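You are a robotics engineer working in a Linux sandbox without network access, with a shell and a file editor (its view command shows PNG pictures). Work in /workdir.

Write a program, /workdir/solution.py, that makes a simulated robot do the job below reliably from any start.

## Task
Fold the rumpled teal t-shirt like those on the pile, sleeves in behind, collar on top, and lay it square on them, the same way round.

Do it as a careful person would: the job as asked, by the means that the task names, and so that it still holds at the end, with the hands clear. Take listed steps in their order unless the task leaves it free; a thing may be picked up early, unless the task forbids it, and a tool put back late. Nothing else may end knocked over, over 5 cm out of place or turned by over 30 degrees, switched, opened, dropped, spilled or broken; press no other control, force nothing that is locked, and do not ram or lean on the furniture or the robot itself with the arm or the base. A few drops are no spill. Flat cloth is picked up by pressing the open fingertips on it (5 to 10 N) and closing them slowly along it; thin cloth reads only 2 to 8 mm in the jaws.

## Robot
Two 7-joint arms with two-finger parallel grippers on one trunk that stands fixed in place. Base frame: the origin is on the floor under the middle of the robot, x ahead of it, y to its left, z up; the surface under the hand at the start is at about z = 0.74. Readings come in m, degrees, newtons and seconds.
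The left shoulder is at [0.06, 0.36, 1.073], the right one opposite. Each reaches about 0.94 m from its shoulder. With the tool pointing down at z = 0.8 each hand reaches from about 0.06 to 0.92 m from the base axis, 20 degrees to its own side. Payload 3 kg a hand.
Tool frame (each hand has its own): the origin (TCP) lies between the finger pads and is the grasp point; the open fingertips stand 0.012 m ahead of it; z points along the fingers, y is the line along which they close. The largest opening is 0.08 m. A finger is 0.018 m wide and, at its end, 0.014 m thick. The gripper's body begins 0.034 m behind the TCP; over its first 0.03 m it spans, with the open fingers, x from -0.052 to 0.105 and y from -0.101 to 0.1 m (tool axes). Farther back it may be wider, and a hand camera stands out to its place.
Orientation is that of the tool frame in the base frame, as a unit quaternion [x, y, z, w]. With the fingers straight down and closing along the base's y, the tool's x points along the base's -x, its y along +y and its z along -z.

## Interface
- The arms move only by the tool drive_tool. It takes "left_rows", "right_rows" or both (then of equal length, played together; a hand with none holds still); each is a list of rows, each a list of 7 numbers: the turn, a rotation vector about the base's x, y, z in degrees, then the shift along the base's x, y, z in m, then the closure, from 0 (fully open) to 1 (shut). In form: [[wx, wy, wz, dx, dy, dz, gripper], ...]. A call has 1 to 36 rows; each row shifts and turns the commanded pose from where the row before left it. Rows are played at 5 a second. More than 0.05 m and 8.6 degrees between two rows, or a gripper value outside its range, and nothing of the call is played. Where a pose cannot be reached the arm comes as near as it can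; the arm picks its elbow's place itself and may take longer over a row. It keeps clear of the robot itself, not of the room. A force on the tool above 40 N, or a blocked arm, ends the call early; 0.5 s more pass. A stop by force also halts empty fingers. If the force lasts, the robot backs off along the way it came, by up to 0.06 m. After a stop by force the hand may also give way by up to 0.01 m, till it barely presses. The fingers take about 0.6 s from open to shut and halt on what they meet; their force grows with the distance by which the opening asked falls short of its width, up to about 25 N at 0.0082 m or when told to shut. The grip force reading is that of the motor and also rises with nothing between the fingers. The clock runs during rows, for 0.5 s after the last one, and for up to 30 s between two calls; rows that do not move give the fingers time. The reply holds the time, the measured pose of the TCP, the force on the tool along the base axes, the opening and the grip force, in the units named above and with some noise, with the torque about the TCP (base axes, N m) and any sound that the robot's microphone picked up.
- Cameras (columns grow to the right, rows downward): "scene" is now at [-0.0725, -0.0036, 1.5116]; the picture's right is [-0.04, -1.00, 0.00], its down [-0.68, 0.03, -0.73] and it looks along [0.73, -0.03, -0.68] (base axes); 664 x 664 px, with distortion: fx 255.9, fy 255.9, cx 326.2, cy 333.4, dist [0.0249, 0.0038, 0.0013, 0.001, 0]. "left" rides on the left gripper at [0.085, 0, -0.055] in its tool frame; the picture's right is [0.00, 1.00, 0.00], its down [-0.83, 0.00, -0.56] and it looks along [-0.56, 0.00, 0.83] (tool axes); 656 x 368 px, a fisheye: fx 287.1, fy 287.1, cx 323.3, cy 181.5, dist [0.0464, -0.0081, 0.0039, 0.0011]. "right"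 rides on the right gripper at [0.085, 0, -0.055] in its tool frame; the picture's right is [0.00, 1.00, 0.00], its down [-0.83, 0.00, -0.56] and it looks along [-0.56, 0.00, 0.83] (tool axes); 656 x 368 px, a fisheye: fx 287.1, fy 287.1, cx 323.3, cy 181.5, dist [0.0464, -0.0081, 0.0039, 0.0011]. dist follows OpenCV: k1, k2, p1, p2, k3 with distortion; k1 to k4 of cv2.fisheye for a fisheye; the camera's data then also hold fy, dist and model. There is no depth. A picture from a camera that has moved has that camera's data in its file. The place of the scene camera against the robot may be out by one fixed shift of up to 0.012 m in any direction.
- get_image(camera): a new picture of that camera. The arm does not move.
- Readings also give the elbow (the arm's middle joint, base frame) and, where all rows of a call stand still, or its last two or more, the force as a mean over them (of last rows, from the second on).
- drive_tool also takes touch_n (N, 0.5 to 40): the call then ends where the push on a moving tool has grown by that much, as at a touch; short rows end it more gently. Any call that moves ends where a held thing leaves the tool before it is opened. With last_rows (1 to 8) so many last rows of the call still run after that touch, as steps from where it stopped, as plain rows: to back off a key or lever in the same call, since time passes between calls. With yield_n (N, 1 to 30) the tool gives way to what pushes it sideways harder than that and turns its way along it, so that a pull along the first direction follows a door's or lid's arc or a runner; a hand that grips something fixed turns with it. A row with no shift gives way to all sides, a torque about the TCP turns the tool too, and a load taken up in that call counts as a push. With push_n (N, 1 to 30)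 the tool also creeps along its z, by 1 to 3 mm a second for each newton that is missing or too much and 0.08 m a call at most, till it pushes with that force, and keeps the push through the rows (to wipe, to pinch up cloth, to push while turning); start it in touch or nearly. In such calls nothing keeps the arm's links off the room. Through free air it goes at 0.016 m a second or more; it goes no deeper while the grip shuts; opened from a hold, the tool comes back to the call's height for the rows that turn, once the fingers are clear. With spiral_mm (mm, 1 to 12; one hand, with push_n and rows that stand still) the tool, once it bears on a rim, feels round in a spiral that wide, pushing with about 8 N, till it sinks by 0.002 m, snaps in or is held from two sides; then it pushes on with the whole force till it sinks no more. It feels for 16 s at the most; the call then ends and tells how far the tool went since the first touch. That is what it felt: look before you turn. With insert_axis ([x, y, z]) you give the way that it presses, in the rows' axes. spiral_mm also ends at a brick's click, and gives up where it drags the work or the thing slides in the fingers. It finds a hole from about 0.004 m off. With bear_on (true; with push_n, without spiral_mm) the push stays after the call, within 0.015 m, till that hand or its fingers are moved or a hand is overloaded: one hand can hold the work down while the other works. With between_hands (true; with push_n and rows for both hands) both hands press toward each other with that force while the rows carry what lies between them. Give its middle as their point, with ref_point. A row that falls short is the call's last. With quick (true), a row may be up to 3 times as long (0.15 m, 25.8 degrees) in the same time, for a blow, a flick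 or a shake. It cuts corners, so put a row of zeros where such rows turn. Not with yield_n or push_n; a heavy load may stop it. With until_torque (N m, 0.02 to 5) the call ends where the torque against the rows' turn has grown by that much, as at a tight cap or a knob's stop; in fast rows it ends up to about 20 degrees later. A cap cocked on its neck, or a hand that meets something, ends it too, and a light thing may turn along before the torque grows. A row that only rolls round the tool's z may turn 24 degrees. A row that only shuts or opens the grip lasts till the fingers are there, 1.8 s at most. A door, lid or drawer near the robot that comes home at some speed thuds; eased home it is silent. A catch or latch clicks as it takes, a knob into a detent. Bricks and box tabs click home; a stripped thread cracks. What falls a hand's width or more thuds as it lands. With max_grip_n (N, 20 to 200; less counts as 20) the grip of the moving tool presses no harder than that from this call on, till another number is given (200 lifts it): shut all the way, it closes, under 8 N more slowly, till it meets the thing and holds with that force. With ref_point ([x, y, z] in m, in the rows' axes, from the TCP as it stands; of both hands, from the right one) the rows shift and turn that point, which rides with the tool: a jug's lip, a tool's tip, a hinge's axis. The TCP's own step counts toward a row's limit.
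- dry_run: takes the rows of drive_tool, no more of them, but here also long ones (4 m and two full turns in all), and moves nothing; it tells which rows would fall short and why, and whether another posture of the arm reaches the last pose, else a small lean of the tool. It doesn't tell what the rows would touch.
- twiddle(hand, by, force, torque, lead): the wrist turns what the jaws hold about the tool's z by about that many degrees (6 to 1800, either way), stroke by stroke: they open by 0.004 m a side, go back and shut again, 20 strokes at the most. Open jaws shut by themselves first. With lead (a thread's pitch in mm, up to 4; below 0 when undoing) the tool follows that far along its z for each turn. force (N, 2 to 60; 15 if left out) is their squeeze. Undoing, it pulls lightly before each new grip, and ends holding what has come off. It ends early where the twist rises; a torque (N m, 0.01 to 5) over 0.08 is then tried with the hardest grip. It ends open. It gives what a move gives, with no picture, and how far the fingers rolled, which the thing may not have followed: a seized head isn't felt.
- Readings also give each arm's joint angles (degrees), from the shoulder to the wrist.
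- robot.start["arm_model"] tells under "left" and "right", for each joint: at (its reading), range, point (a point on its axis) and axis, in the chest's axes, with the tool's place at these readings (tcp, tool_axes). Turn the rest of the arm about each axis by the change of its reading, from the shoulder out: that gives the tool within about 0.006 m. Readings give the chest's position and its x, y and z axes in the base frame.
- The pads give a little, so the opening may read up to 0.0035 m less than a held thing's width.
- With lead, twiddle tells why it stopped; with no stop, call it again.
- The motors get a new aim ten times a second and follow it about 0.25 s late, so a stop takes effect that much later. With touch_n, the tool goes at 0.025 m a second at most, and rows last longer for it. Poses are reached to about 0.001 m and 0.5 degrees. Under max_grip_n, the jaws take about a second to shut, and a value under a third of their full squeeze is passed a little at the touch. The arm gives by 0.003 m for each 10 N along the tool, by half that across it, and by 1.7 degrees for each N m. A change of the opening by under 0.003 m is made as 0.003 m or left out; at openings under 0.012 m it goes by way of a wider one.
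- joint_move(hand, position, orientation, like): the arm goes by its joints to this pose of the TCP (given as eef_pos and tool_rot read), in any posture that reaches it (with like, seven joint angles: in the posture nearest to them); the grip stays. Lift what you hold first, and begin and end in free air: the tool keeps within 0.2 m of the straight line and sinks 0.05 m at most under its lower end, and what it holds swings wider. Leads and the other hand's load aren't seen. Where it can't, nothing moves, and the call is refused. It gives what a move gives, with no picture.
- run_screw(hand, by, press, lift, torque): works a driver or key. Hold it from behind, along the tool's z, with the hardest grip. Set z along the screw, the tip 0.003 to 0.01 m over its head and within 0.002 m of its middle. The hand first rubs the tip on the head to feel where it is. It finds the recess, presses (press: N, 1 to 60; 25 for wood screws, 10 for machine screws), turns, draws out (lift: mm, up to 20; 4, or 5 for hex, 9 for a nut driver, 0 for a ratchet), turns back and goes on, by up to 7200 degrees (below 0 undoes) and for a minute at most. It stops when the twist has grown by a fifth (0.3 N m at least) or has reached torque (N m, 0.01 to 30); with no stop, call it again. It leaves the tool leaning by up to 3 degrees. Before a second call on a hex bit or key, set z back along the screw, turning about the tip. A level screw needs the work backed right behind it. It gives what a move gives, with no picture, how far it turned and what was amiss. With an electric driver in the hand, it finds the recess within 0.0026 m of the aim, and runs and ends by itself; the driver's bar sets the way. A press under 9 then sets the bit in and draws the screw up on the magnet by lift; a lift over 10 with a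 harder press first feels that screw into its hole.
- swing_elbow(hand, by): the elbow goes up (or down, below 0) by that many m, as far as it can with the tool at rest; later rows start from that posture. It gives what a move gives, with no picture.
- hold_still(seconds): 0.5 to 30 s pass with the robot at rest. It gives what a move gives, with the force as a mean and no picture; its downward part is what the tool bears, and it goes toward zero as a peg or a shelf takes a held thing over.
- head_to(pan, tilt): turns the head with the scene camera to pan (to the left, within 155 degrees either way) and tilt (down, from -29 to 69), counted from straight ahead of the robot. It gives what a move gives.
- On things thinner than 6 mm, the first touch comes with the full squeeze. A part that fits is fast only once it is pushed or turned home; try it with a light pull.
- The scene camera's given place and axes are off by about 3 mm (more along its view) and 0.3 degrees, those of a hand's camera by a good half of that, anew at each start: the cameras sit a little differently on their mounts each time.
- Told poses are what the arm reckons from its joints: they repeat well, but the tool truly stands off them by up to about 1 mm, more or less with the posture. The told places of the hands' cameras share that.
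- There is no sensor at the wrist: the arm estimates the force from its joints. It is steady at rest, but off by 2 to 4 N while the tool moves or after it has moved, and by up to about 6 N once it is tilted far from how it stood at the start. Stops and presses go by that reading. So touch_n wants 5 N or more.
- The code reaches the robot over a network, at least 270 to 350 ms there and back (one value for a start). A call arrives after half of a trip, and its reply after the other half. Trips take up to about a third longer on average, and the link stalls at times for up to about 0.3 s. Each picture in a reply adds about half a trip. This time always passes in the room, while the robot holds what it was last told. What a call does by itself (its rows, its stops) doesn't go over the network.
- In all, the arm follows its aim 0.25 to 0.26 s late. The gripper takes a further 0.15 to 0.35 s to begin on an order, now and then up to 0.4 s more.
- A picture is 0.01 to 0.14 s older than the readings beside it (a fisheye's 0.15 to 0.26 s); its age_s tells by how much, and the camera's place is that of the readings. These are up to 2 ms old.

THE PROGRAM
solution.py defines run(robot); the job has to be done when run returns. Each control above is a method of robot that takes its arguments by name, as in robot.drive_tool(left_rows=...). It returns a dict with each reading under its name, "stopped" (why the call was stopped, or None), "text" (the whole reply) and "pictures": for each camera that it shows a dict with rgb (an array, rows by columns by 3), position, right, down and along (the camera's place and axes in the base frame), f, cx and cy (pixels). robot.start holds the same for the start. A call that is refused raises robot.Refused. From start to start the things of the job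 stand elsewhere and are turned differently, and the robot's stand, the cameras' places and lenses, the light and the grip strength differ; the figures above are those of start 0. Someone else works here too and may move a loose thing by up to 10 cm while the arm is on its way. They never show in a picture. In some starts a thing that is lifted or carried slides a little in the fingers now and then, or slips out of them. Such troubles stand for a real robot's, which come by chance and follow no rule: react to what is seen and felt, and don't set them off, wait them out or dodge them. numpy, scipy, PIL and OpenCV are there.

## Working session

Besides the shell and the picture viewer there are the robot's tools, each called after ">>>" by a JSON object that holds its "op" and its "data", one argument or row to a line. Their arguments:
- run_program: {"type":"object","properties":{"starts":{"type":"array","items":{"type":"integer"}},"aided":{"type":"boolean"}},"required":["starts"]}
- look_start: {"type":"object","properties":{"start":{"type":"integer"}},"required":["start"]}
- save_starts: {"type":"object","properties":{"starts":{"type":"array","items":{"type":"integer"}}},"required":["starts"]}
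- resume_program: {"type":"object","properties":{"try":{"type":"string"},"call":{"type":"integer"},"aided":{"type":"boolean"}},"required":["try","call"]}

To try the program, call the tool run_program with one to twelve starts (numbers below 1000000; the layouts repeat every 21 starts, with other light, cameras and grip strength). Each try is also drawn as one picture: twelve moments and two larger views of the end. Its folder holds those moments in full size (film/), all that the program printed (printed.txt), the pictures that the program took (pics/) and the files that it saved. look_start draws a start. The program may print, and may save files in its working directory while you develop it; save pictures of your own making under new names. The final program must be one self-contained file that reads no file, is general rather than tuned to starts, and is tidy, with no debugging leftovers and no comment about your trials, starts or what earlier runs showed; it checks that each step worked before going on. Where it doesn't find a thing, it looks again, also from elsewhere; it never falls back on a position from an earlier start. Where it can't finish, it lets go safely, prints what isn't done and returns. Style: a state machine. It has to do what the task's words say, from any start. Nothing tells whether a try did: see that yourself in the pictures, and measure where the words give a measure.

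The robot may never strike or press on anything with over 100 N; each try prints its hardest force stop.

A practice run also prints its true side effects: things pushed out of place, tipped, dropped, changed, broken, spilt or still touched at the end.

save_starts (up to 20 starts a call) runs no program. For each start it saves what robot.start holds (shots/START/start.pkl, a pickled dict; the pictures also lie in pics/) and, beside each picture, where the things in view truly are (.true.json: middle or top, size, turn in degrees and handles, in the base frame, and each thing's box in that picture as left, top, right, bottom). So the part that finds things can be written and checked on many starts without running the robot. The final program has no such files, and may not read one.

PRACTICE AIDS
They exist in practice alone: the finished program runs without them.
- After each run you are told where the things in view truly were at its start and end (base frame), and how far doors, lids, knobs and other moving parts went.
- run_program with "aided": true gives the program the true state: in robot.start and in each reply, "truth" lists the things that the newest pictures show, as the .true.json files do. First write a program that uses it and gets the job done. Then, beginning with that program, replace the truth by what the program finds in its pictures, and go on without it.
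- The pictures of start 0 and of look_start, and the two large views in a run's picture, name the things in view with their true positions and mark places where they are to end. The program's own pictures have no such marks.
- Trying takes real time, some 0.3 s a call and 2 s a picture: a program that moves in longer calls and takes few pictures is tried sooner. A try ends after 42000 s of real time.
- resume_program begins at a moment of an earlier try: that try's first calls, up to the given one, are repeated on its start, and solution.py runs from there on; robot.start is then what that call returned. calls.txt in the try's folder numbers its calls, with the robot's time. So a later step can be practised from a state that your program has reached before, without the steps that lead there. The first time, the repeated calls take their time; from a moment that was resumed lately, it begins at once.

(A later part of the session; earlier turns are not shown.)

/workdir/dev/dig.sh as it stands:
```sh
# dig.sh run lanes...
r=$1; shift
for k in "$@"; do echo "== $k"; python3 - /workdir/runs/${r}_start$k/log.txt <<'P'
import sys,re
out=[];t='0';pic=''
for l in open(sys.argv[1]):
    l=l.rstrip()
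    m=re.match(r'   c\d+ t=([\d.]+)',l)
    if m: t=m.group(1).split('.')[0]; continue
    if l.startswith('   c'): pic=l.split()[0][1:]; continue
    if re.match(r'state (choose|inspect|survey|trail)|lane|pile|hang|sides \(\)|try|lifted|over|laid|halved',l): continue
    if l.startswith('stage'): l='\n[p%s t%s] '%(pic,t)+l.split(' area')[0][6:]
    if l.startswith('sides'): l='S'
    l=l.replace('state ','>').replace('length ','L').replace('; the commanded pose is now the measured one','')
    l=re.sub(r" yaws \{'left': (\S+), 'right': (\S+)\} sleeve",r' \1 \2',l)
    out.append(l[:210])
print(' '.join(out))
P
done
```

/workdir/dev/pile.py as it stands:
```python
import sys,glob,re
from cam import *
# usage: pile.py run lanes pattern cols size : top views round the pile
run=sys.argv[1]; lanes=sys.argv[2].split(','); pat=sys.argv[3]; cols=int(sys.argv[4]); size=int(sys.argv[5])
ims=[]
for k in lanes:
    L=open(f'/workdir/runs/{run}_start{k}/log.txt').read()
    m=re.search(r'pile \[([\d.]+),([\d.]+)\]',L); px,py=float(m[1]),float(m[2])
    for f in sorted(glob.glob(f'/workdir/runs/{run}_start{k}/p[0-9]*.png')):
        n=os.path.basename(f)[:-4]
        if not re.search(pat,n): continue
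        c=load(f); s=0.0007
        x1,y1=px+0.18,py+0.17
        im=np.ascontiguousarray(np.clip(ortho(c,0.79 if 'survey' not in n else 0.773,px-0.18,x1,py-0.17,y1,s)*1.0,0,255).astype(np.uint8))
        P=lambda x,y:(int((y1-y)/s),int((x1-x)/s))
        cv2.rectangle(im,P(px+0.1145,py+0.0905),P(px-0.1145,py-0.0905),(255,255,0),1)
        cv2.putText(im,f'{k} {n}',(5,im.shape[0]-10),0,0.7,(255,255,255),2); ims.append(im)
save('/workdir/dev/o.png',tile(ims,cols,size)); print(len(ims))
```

View /workdir/dev/o.png

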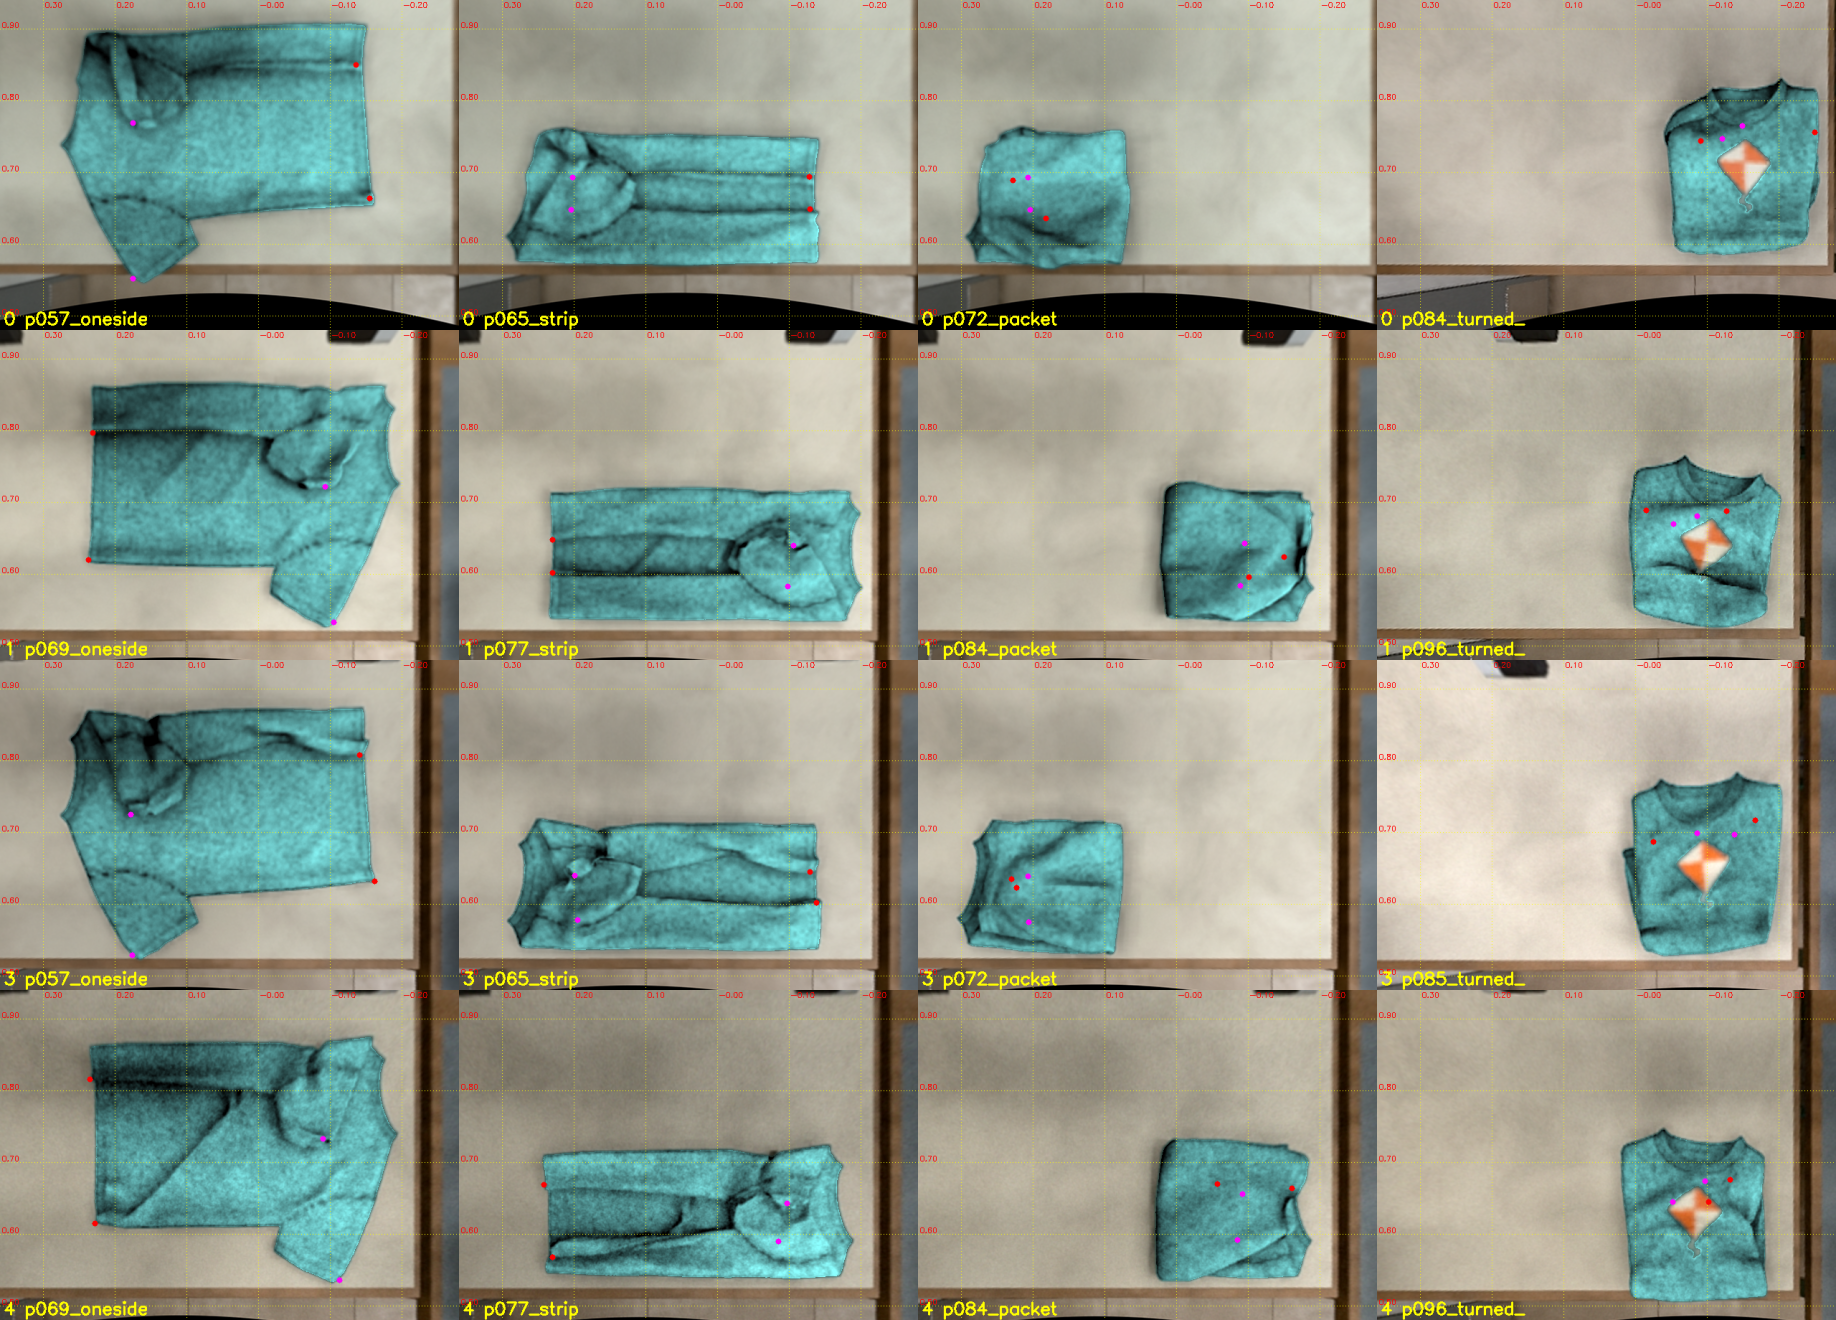

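```bash
cd /workdir/dev; ls ../runs/018_start1 | grep png | tail -12; python3 pile.py 018 1,3,4,5 'verify' 4 460; cp o.png o1.png; sh dig.sh 018 6 7 8 9 10 11 | cut -c1-260 | sed 's/carry \[.*\] \(interrupted\|>\)/ \1/'
```

```text
p084_packet_left.png
p091_lifted_scene.png
p093_over_scene.png
p096_turned_right.png
p099_fetch_pile_left.png
p106_fetch_pile_left.png
p108_turned_right.png
p115_lifted_scene.png
p117_over_scene.png
p121_over_left.png
p126_verify_left.png
p128_verify_left.png
8
== 6
mat [0.568,-0.228] 
[p6 t10] loose >take_tip L0.3785 L0.4558 >spread span 0.4558 0.5258 
[p30 t72] spread S >take_side >fold_far_side face up True -90 90 left 
[p43 t102] loose S >take_side >fold_far_side face up False -90 90 left 
[p56 t132] loose S >take_side >fold_far_side face up True -90 90 left 
[p69 t164] loose S >take_side >fold_far_side face up False -90 90 left 
[p82 t193] one side S one side misfit 0.005497 crease [0.094,0.093] wavy 0.0276 hem [0.147,0.433] cuff [0.242,0.112] origin [0.793,0.288] -86 CAP
== 7
mat [0.572,-0.322] 
[p7 t12] loose >take_tip L0.4119 L0.4565 >spread span 0.4565 0.5265 
[p34 t82] spread S >take_side >fold_far_side face up False -90 90 right 
[p47 t115] loose S >take_side >fold_far_side face up True -90 90 right 
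[p60 t147] loose S >take_side >fold_far_side face up False -90 90 right 
[p73 t177] one side S one side misfit 0.004507 crease [0.084,0.078] wavy 0.004653 hem [0.15,0.437] cuff [0.247,0.107] origin [0.828,-0.25] 90.25 >fold_near_side right held [0.311,0.114] flap 0.1138 left held [0.215,0.425] flap 0.02529 
[p81 t198] strip strip centre [0.663,-0.009] -90.38 widths [0.18,0.178] L0.4236 wavy 0.00531 skew 3.757 notch 0.0142 >fold_in_half half [0.664,0.189,0.755,-0.383,0.0,-0.0,0.035] [0.661,-0.188,0.785,-0.383,23.846,6.452,0.0] 
[p88 t214] packet packet foot [0.673,0.006] -95.51 widths [0.185,0.173] L0.2336 wavy 0.006146 skew -1.524 fill 0.9147 notch 0.01264 >turn_over carry [0.597,-0.011,0.755,-5.515,29.815,-2.879,0.06] [0.745,-0.025,0.755,174.485,-4.61,3.601,0.06] [0.886,-0.065,0.98
[p100 t244] turned packet foot [0.586,-0.151] 6.833 widths [0.18,0.193] L0.2548 wavy 0.01866 skew 7.132 fill 0.9367 notch 0.0127 >fetch_pile 
[p111 t271] turned packet foot [0.586,-0.152] 6.998 widths [0.18,0.193] L0.2547 wavy 0.01875 skew 7.163 fill 0.9366 notch 0.01253 >lay_on_pile carry [0.601,-0.077,0.755,-83.002,2.585,-21.06,0.06] [0.618,-0.22,0.755,96.998,-2.288,18.642,0.06] [0.891,0.239,1.047
[p122 t291] loose >return_pile interrupted the left hand fell short by 0.069 m >recover 
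[p126 t298] loose >return_pile interrupted the left hand fell short by 0.071 m >recover 
[p130 t305] loose >return_pile interrupted the left hand fell short by 0.068 m >recover 
[p134 t312] loose >return_pile interrupted the left hand fell short by 0.063 m >recover 
[p138 t319] loose >return_pile interrupted the left hand fell short by 0.072 m >recover 
[p142 t325] loose >return_pile interrupted the left hand fell short by 0.069 m >recover
== 8
mat [0.522,-0.322] 
[p7 t11] loose >take_tip L0.4175 L0.4512 >spread span 0.4512 0.5212 
[p33 t80] spread S >take_side >fold_far_side face up False -90 90 right 
[p46 t113] loose S >take_side >fold_far_side face up True -90 90 right 
[p59 t144] loose S >take_side >fold_far_side face up False -90 90 right 
[p72 t175] one side S one side misfit 0.00559 crease [0.085,0.123] wavy 0.006451 hem [0.109,0.437] cuff [0.246,0.119] origin [0.785,-0.232] 95.75 >fold_near_side right held [0.318,0.084] flap 0.1212 left held [0.225,0.397] flap 0.03568 
[p80 t196] strip strip centre [0.625,-0.036] -90.95 widths [0.18,0.173] L0.4228 wavy 0.005287 skew 2.926 notch 0.0147 >fold_in_half half [0.629,0.161,0.755,-0.954,0.0,-0.0,0.035] [0.622,-0.218,0.785,-0.954,21.392,6.499,0.0] 
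[p87 t213] packet packet foot [0.633,-0.033] -92.52 widths [0.192,0.178] L0.2145 wavy 0.006687 skew -0.9989 fill 0.9082 notch 0.01783 >turn_over carry [0.555,-0.038,0.755,-2.518,29.961,-1.318,0.03] [0.71,-0.045,0.755,177.482,-10.0,0.44,0.03] [0.772,-0.066,0.96
[p99 t242] turned packet foot [0.545,-0.146] 0.8196 widths [0.217,0.293] L0.2394 wavy 0.01648 skew 2.57 fill 0.9162 notch 0.01323 CAP
== 9
mat [0.522,-0.326] 
[p7 t11] loose >take_tip L0.4195 L0.4498 >spread span 0.4498 0.5143 
[p34 t84] spread S >take_side >fold_far_side face up False -90 90 right 
[p47 t118] loose S >take_side >fold_far_side face up True -90 90 right 
[p60 t151] loose >take_tip L0.3877 L0.4486 >spread span 0.4486 0.5105 
[p87 t224] spread S CAP
== 10
mat [0.57,-0.326] 
[p7 t11] loose >take_tip L0.4156 L0.4418 >spread span 0.4418 0.5118 
[p34 t82] spread S >take_side >fold_far_side face up False -90 90 right 
[p47 t115] loose S >take_side >fold_far_side face up True -90 90 right 
[p60 t147] loose S >take_side >fold_far_side face up False -90 90 right 
[p73 t179] one side S one side misfit 0.004248 crease [0.091,0.115] wavy 0.006021 hem [0.135,0.439] cuff [0.244,0.113] origin [0.809,-0.244] 92.75 >fold_near_side right held [0.321,0.091] flap 0.1222 left held [0.24,0.406] flap 0.04963 
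[p81 t200] strip strip centre [0.659,-0.026] -90.4 widths [0.178,0.178] L0.4272 wavy 0.006593 skew -0.4681 notch 0.01429 >fold_in_half half [0.661,0.174,0.755,-0.397,0.0,-0.0,0.035] [0.658,-0.211,0.785,-0.397,27.687,1.767,0.0] 
[p88 t217] packet packet foot [0.673,-0.028] -96.4 widths [0.194,0.175] L0.2165 wavy 0.007618 skew -10.12 fill 0.8863 notch 0.01969 >turn_over carry [0.592,-0.044,0.755,-6.4,29.751,-3.337,0.06] [0.749,-0.061,0.755,173.6,-6.33,2.713,0.06] [0.867,-0.062,0.967,-8
[p100 t247] turned packet foot [0.578,-0.15] 3.025 widths [0.185,0.202] L0.2143 wavy 0.02224 skew 2.015 fill 0.8937 notch 0.01462 >fetch_pile 
[p111 t277] turned packet foot [0.578,-0.15] 3.02 widths [0.185,0.203] L0.2144 wavy 0.02226 skew 1.998 fill 0.8934 notch 0.01546 >lay_on_pile carry [0.598,-0.074,0.755,-86.98,1.081,-20.498,0.06] [0.606,-0.223,0.755,93.02,-1.026,19.446,0.06] [0.87,0.246,1.007,-
[p120 t291] loose >return_pile interrupted the left hand fell short by 0.088 m >recover 
[p124 t298] loose >return_pile interrupted the left hand fell short by 0.106 m >recover 
[p128 t304] loose >return_pile interrupted the left hand fell short by 0.105 m >recover 
[p132 t309] loose >return_pile interrupted the left hand fell short by 0.098 m >recover 
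[p136 t316] loose >return_pile interrupted the left hand fell short by 0.104 m >recover 
[p140 t322] loose >return_pile interrupted the left hand fell short by 0.104 m >recover 
[p144 t328] loose >return_pile interrupted the left hand fell short by 0.099 m >recover
== 11
mat [0.572,-0.32] 
[p7 t11] loose >take_tip L0.4223 >spread span 0.4223 0.4603 
[p24 t57] spread S >take_side >fold_far_side face up False -90 90 right 
[p38 t91] loose S >take_side >fold_far_side face up True -90 90 right 
[p51 t122] loose S >take_side >fold_far_side face up False -90 90 right 
[p64 t154] one side S one side misfit 0.005525 crease [0.088,0.122] wavy 0.008228 hem [0.116,0.439] cuff [0.245,0.113] origin [0.816,-0.229] 93.5 >fold_near_side right held [0.32,0.081] flap 0.1209 left held [0.229,0.401] flap 0.0387 
[p72 t175] strip strip centre [0.665,-0.035] -89.83 widths [0.178,0.186] L0.4247 wavy 0.006686 skew -0.4636 notch 0.01587 >fold_in_half half [0.665,0.164,0.755,0.166,0.0,0.0,0.035] [0.666,-0.213,0.785,0.166,28.969,0.503,0.0] 
[p79 t192] packet packet foot [0.67,-0.03] -91.85 widths [0.188,0.186] L0.215 wavy 0.003006 skew -2.936 fill 0.9276 notch 0.01522 >turn_over carry [0.594,-0.036,0.755,-1.854,29.979,-0.97,0.03] [0.745,-0.041,0.755,178.146,-6.373,2.011,0.03] [0.853,-0.067,0.965,
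[p91 t222] turned packet foot [0.595,-0.164] 11.48 widths [0.175,0.272] L0.24 wavy 0.03421 skew 14.52 fill 0.9211 notch 0.01222 >fetch_pile 
[p102 t249] turned packet foot [0.595,-0.164] 11.61 widths [0.174,0.272] L0.2407 wavy 0.03714 skew 14.31 fill 0.9189 notch 0.01422 >lay_on_pile carry [0.59,-0.094,0.755,-78.394,4.428,-21.562,0.03] [0.618,-0.23,0.755,101.606,-3.619,17.62,0.03] [0.87,0.238,1.036
[p112 t272] turned packet foot [0.596,-0.158] 10.6 widths [0.183,0.273] L0.2352 wavy 0.008548 skew 9.058 fill 0.9046 notch 0.01424 >lay_on_pile carry [0.591,-0.084,0.755,-79.401,4.017,-21.467,0.03] [0.618,-0.228,0.755,100.599,-3.34,17.851,0.03] [0.867,0.242,1.
[p122 t294] turned packet foot [0.599,-0.157] 10.3 widths [0.183,0.272] L0.2348 wavy 0.01049 skew 9.359 fill 0.9031 notch 0.01413 >lay_on_pile carry [0.595,-0.083,0.755,-79.698,3.896,-21.437,0.03] [0.621,-0.228,0.755,100.302,-3.257,17.918,0.03] [0.867,0.242,1.
[p132 t316] turned packet foot [0.6,-0.155] 9.431 widths [0.184,0.272] L0.2335 wavy 0.009801 skew 8.512 fill 0.9047 notch 0.0138 >lay_on_pile carry [0.596,-0.081,0.755,-80.569,3.546,-21.346,0.03] [0.621,-0.227,0.755,99.431,-3.009,18.113,0.03] [0.866,0.243,1.02
```

View /workdir/dev/o1.png

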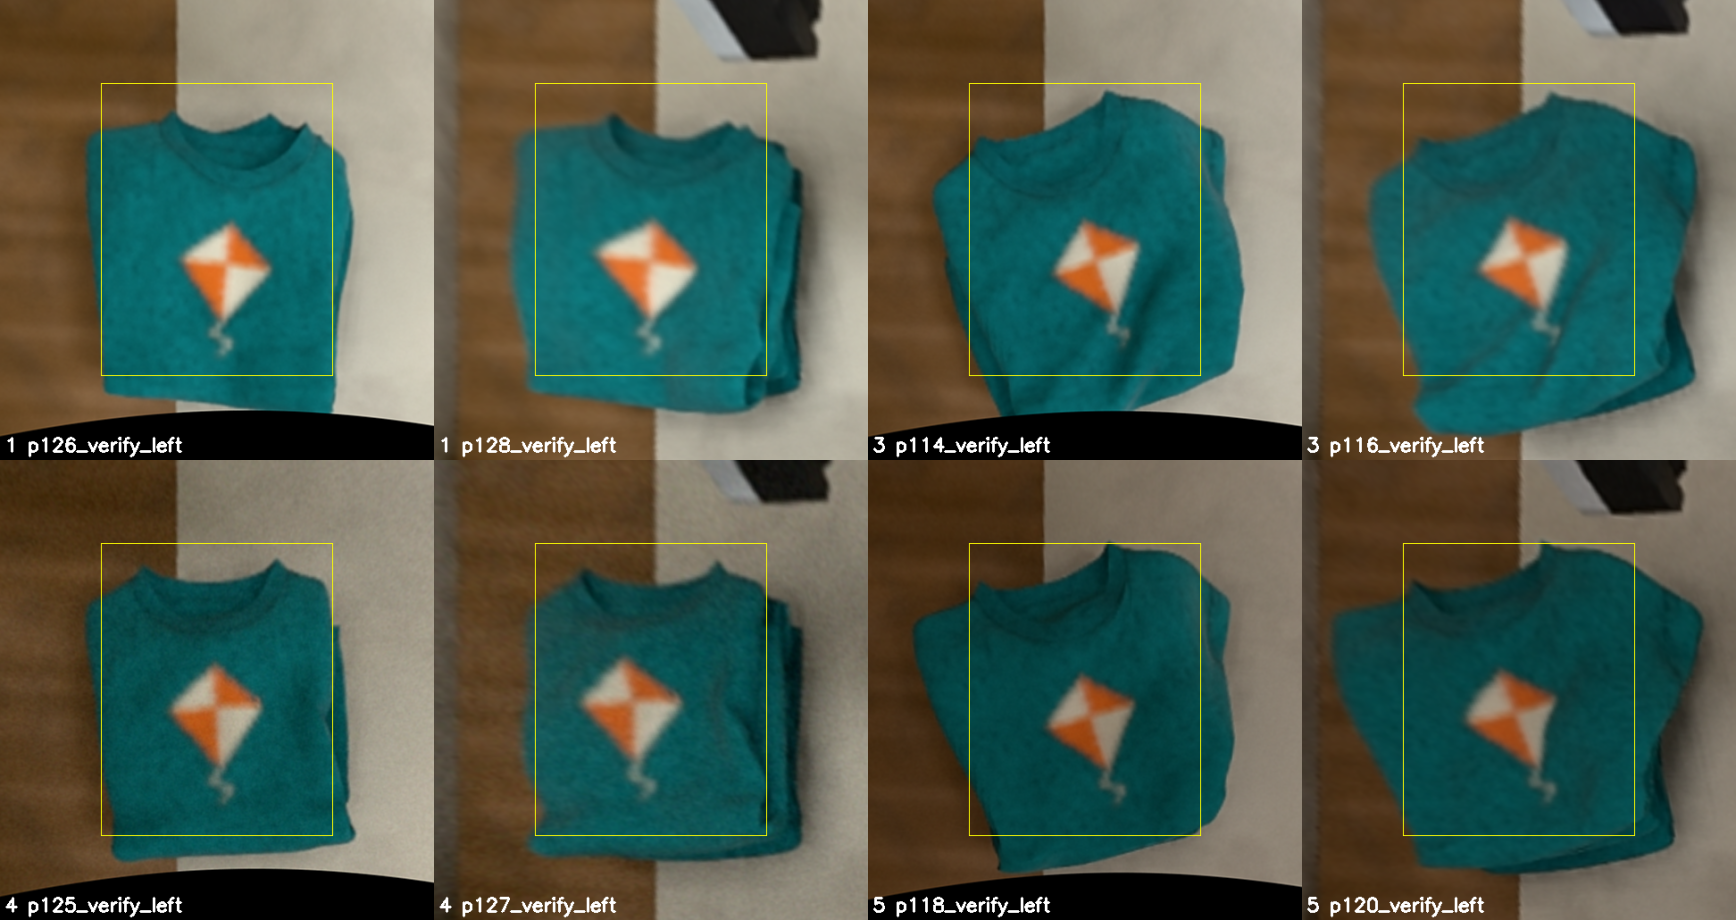

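```bash
cd /workdir/dev; cat sc.py; for k in 1 4 7 10 3 5 0 8; do ls ../runs/018_start$k | grep -E '(lifted|over)_scene.png' | tr '\n' ' '; echo; done; for k in 1 4 7 10 3 5 0 8 2 11; do echo == $k; awk '/state turn_over/,/state inspect/' ../runs/018_start$k/log.txt | grep '^   c' | grep -v pic | cut -c1-150 | sed -n '4,9p' ; done
```

```text
import sys,glob,re
from cam import *
# sc.py run cols x0 x1 y0 y1 scale lane:call...
run=sys.argv[1]; cols=int(sys.argv[2]); x0,x1,y0,y1=map(int,sys.argv[3:7]); sc=float(sys.argv[7]); ims=[]
for a in sys.argv[8:]:
    k,n=a.split(':'); f=glob.glob(f'/workdir/runs/{run}_start{k}/p{int(n):03d}_*.png')[0]; c=load(f)
    im=np.ascontiguousarray(cv2.resize(c['rgb'][y0:y1,x0:x1],None,fx=sc,fy=sc,interpolation=cv2.INTER_CUBIC)).astype(np.float32)
    m=im[...,0]<0.6*im[...,1]; im[m]*=1.6; im=np.clip(im,0,255).astype(np.uint8)
    cv2.putText(im,a,(5,20),0,0.7,(255,0,0),2); ims.append(im)
save('o.png',tile(ims,cols))
p091_lifted_scene.png p093_over_scene.png p115_lifted_scene.png p117_over_scene.png 
p091_lifted_scene.png p093_over_scene.png p115_lifted_scene.png p117_over_scene.png 
p095_lifted_scene.png p097_over_scene.png 
p095_lifted_scene.png p097_over_scene.png 
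p080_lifted_scene.png p082_over_scene.png p104_lifted_scene.png p106_over_scene.png 
p081_lifted_scene.png p083_over_scene.png p107_lifted_scene.png p109_over_scene.png 
p079_lifted_scene.png p081_over_scene.png p104_lifted_scene.png p106_over_scene.png 
p094_lifted_scene.png p096_over_scene.png 
== 1
   c89 t=225.4 r=7512 l[0.557,0.004,0.764] F[1,-1,4] w8.6 r[0.706,-0.008,0.762] F[-1,0,4] w10.9 q3 -33 21 ey 0.14   
   c90 t=227.9 r=7605 l[0.554,-0.056,0.958] F[2,0,1] w8.6 r[0.701,-0.067,0.956] F[0,0,-2] w10.5 q3 -14 25 ey 0.23   
   c92 t=233.1 r=7767 l[0.781,-0.011,0.957] F[1,-1,0] w8.2 r[0.785,-0.16,0.956] F[0,-1,0] w9.4 q3 24 18 ey 0.29   
   c94 t=238.5 r=7927 l[0.558,-0.017,0.83] F[1,0,0] w30.4 r[0.561,-0.166,0.828] F[0,-1,-1] w29.6 q3 0 42 ey 0.23   
== 4
   c89 t=226.1 r=7258 l[0.555,0.005,0.765] F[-1,2,5] w9.1 r[0.713,0.004,0.76] F[0,0,3] w9.2 q3 -34 21 ey 0.13   
   c90 t=228.7 r=7363 l[0.554,-0.054,0.96] F[0,2,-1] w9.0 r[0.712,-0.056,0.96] F[0,1,-1] w9.0 q3 -17 25 ey 0.23   
   c92 t=233.9 r=7572 l[0.785,-0.009,0.96] F[0,1,-2] w8.3 r[0.79,-0.168,0.96] F[0,-1,-3] w8.3 q3 27 16 ey 0.29   
   c94 t=239.9 r=7756 l[0.56,-0.015,0.829] F[0,1,-1] w29.5 r[0.565,-0.174,0.828] F[0,-1,-2] w30.2 q3 27 31 ey 0.29   
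== 7
   c93 t=227.1 r=7184 l[0.597,-0.011,0.762] F[2,1,4] w7.5 r[0.746,-0.024,0.762] F[-1,-2,2] w7.1 q3 -28 21 ey 0.13   
   c94 t=229.5 r=7260 l[0.591,-0.07,0.984] F[1,0,-2] w7.1 r[0.738,-0.085,0.981] F[-2,0,-3] w7.1 q3 -30 25 ey 0.20   
   c96 t=235.2 r=7448 l[0.886,-0.066,0.983] F[4,0,-2] w6.6 r[0.89,-0.215,0.983] F[-2,0,-3] w7.0 q3 13 16 ey 0.22   
   c98 t=240.9 r=7624 l[0.607,-0.074,0.829] F[1,-1,-2] w29.8 r[0.611,-0.224,0.828] F[0,1,-3] w29.9 q3 2 40 ey 0.19   
== 10
   c93 t=230.4 r=7158 l[0.592,-0.043,0.76] F[-2,-2,2] w7.2 r[0.747,-0.061,0.762] F[-1,1,5] w7.8 q3 -28 21 ey 0.11   
   c94 t=232.9 r=7274 l[0.585,-0.103,0.967] F[-1,0,-3] w7.0 r[0.743,-0.121,0.966] F[2,0,1] w7.4 q3 -34 25 ey 0.17   
   c96 t=238.3 r=7528 l[0.866,-0.062,0.966] F[-4,0,-4] w6.7 r[0.872,-0.22,0.965] F[-1,-2,-1] w7.2 q3 24 16 ey 0.25   
   c98 t=243.8 r=7694 l[0.605,-0.07,0.829] F[-2,0,-4] w29.6 r[0.61,-0.229,0.828] F[0,0,-1] w30.2 q3 11 29 ey 0.22   
== 3
   c77 t=195.5 r=6655 l[0.695,0.092,0.762] F[0,-1,1] w39.6 r[0.55,0.094,0.765] F[1,2,2] w39.0 q3 14 11 ey 0.28  TOUCH 
   c78 t=197.6 r=6738 l[0.696,0.092,0.76] F[-1,0,3] w6.9 r[0.549,0.094,0.764] F[-1,2,2] w6.3 q3 14 10 ey 0.28   
   c79 t=200.3 r=6835 l[0.697,0.151,0.972] F[0,-1,0] w6.9 r[0.549,0.154,0.972] F[0,2,-1] w6.3 q3 18 22 ey 0.32   
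   c81 t=207.4 r=7065 l[0.816,-0.01,0.971] F[-1,0,-1] w6.3 r[0.819,-0.157,0.971] F[-1,2,0] w4.8 q3 8 57 ey 0.25   
   c83 t=213.4 r=7220 l[0.548,-0.017,0.829] F[0,2,-1] w30.3 r[0.553,-0.166,0.829] F[-1,1,-3] w29.7 q3 17 53 ey 0.25   
== 5
   c78 t=193.9 r=6805 l[0.704,0.085,0.763] F[2,0,3] w29.0 r[0.553,0.08,0.764] F[0,2,2] w29.1 q3 26 2 ey 0.31  TOUCH 
   c79 t=196.0 r=6875 l[0.705,0.085,0.762] F[0,1,7] w6.2 r[0.552,0.079,0.763] F[0,3,2] w2.3 q3 26 2 ey 0.30   
   c80 t=198.5 r=6955 l[0.702,0.145,0.979] F[1,0,0] w5.5 r[0.55,0.138,0.979] F[0,0,-4] w2.3 q3 32 16 ey 0.34   
   c82 t=204.5 r=7125 l[0.785,-0.061,0.979] F[0,1,0] w4.0 r[0.789,-0.212,0.978] F[1,0,1] w2.3 q3 15 53 ey 0.25   
   c84 t=210.2 r=7245 l[0.54,-0.068,0.83] F[1,2,-1] w30.2 r[0.544,-0.22,0.829] F[1,0,-2] w30.3 q3 -2 22 ey 0.20   
== 0
   c77 t=198.3 r=6776 l[0.735,0.081,0.761] F[0,-1,3] w7.0 r[0.59,0.082,0.761] F[-1,-1,6] w6.4 q3 20 1 ey 0.28   
   c78 t=200.8 r=6869 l[0.736,0.142,0.969] F[0,-1,0] w6.8 r[0.589,0.142,0.969] F[-1,0,0] w6.2 q3 24 13 ey 0.32   
   c80 t=207.8 r=7077 l[0.831,-0.066,0.969] F[-2,0,-1] w6.0 r[0.835,-0.212,0.97] F[-1,1,0] w4.8 q3 9 52 ey 0.23   
   c82 t=213.6 r=7242 l[0.595,-0.073,0.83] F[-1,2,0] w30.0 r[0.6,-0.218,0.83] F[-2,0,0] w30.0 q3 2 30 ey 0.20   
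== 8
   c92 t=225.8 r=7009 l[0.554,-0.039,0.764] F[-2,0,5] w1.7 r[0.71,-0.043,0.761] F[0,0,6] w2.0 q3 -31 20 ey 0.12   
   c93 t=228.2 r=7074 l[0.553,-0.098,0.964] F[-2,0,-2] w1.7 r[0.707,-0.105,0.963] F[-1,0,-1] w2.0 q3 -23 24 ey 0.20   
   c95 t=233.2 r=7166 l[0.772,-0.066,0.965] F[-3,0,-3] w1.7 r[0.776,-0.222,0.963] F[-2,-2,-1] w2.0 q3 22 16 ey 0.25   
   c97 t=238.8 r=7288 l[0.542,-0.071,0.829] F[-1,1,-2] w29.6 r[0.545,-0.228,0.827] F[-1,-1,-1] w29.9 q3 22 34 ey 0.25   
== 2
   c83 t=204.8 r=6520 l[0.562,-0.004,0.765] F[0,-1,4] w6.7 r[0.713,-0.01,0.761] F[1,0,4] w7.4 q3 -33 16 ey 0.13   
   c84 t=207.2 r=6660 l[0.56,-0.063,0.969] F[4,0,3] w3.1 r[0.711,-0.07,0.968] F[-1,-2,-2] w7.0 q3 -24 20 ey 0.22   
   c86 t=212.5 r=6795 l[0.806,-0.065,0.97] F[2,0,3] w2.7 r[0.812,-0.218,0.968] F[-1,-2,0] w4.9 q3 19 9 ey 0.24   
   c88 t=218.8 r=6961 l[0.543,-0.076,0.83] F[2,0,4] w29.7 r[0.547,-0.227,0.829] F[-1,-4,0] w29.7 q3 18 30 ey 0.24   
== 11
   c84 t=204.3 r=6839 l[0.594,-0.036,0.765] F[0,1,3] w1.4 r[0.744,-0.042,0.763] F[-4,-2,6] w6.8 q3 -29 21 ey 0.12   
   c85 t=206.9 r=7038 l[0.592,-0.096,0.965] F[0,0,0] w1.4 r[0.743,-0.101,0.964] F[0,-1,1] w6.3 q3 -29 24 ey 0.18   
   c87 t=212.7 r=7373 l[0.852,-0.067,0.965] F[0,1,-1] w1.2 r[0.856,-0.218,0.964] F[-3,-1,2] w3.9 q3 14 17 ey 0.24   
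   c89 t=218.9 r=7573 l[0.592,-0.074,0.831] F[-2,0,-1] w30.3 r[0.597,-0.226,0.829] F[-3,0,2] w29.8 q3 2 42 ey 0.20   
```

```bash
cd /workdir/dev; python3 sc.py 018 6 240 450 170 360 1.5 1:91 1:93 1:115 1:117 4:91 4:93 4:115 4:117 7:95 7:97 10:95 10:97 3:80 3:82 3:104 3:106 0:79 0:81 0:104 0:106 5:81 5:83 8:94 8:96
```

```text
(no output)
```

View /workdir/dev/o.png

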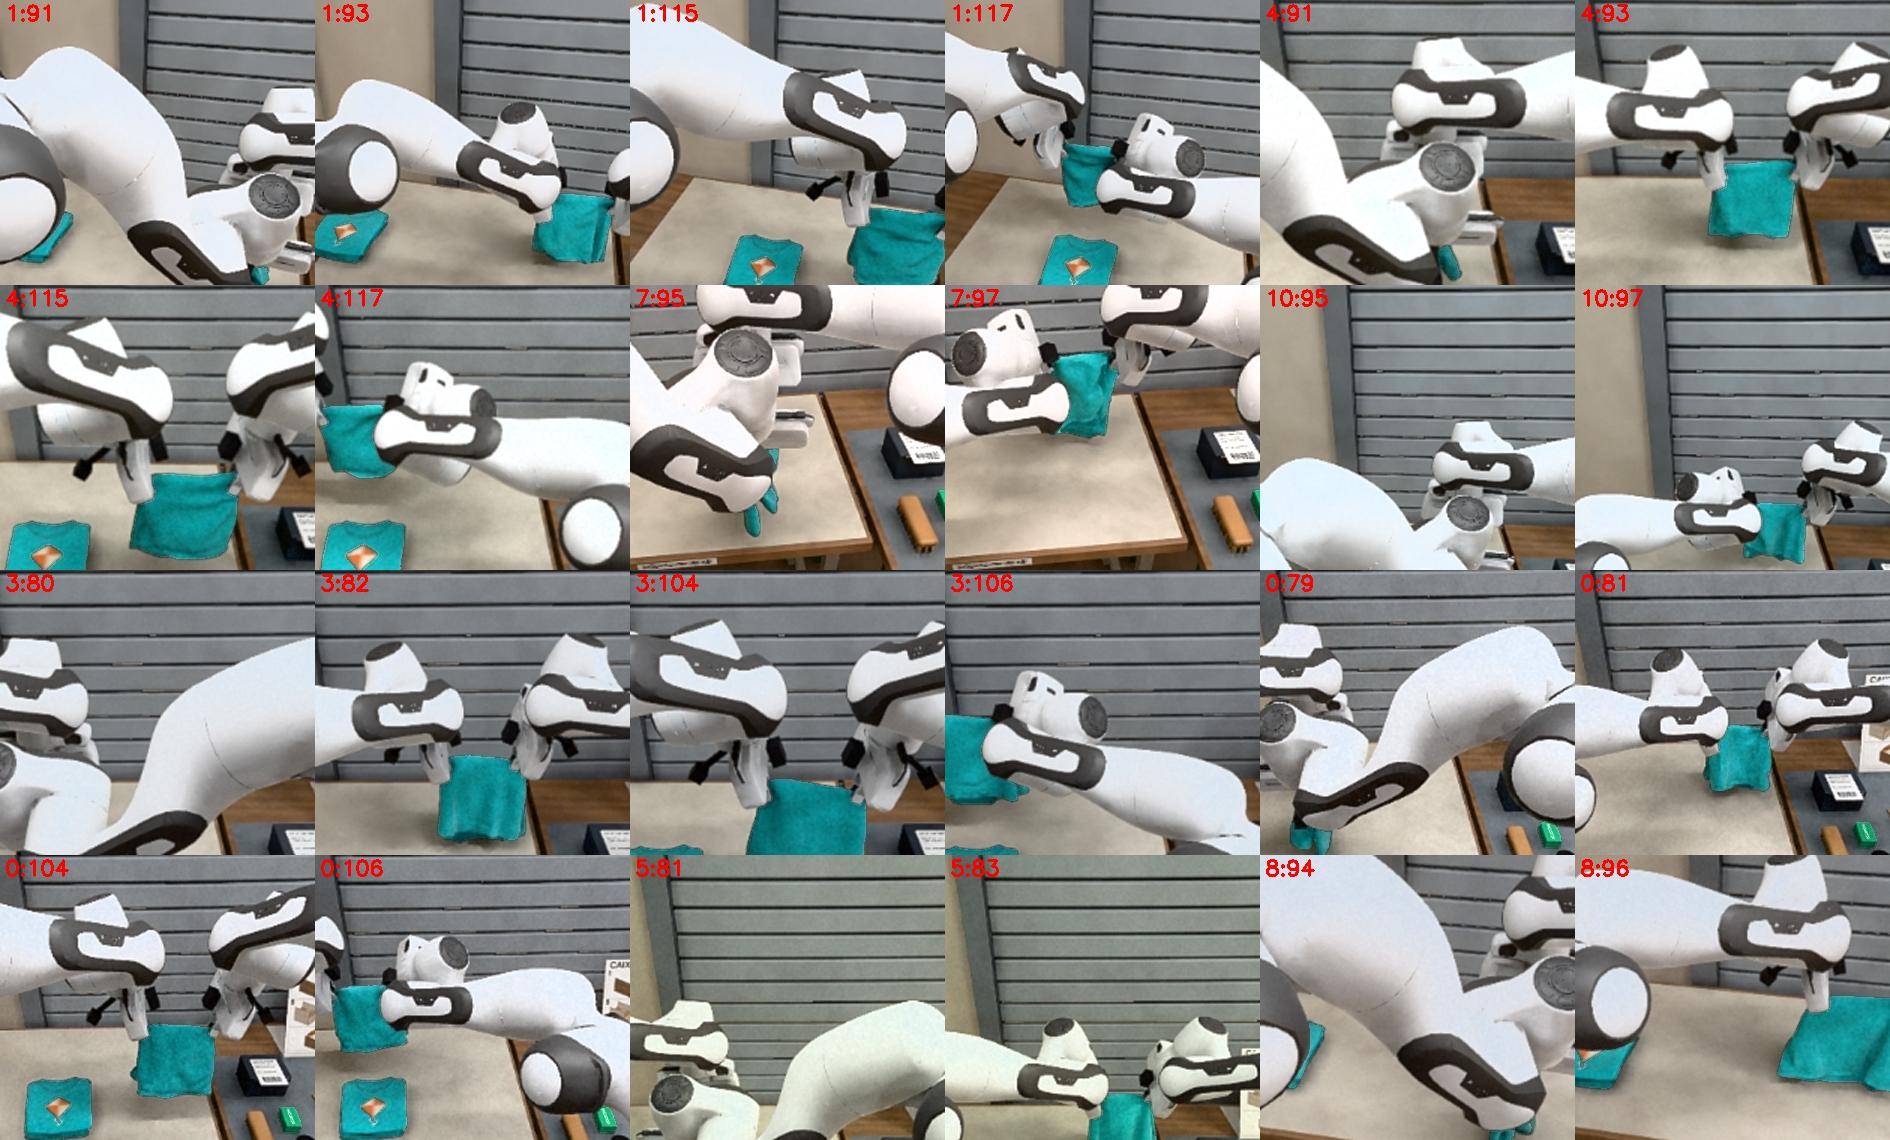

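```bash
cd /workdir/dev; python3 top.py 018 4 330 7:73 7:81 7:88 7:100 10:73 10:81 10:88 10:100 5:57 5:65 5:73 5:86 2:63 2:71 2:78 2:90
```

```text
16
```

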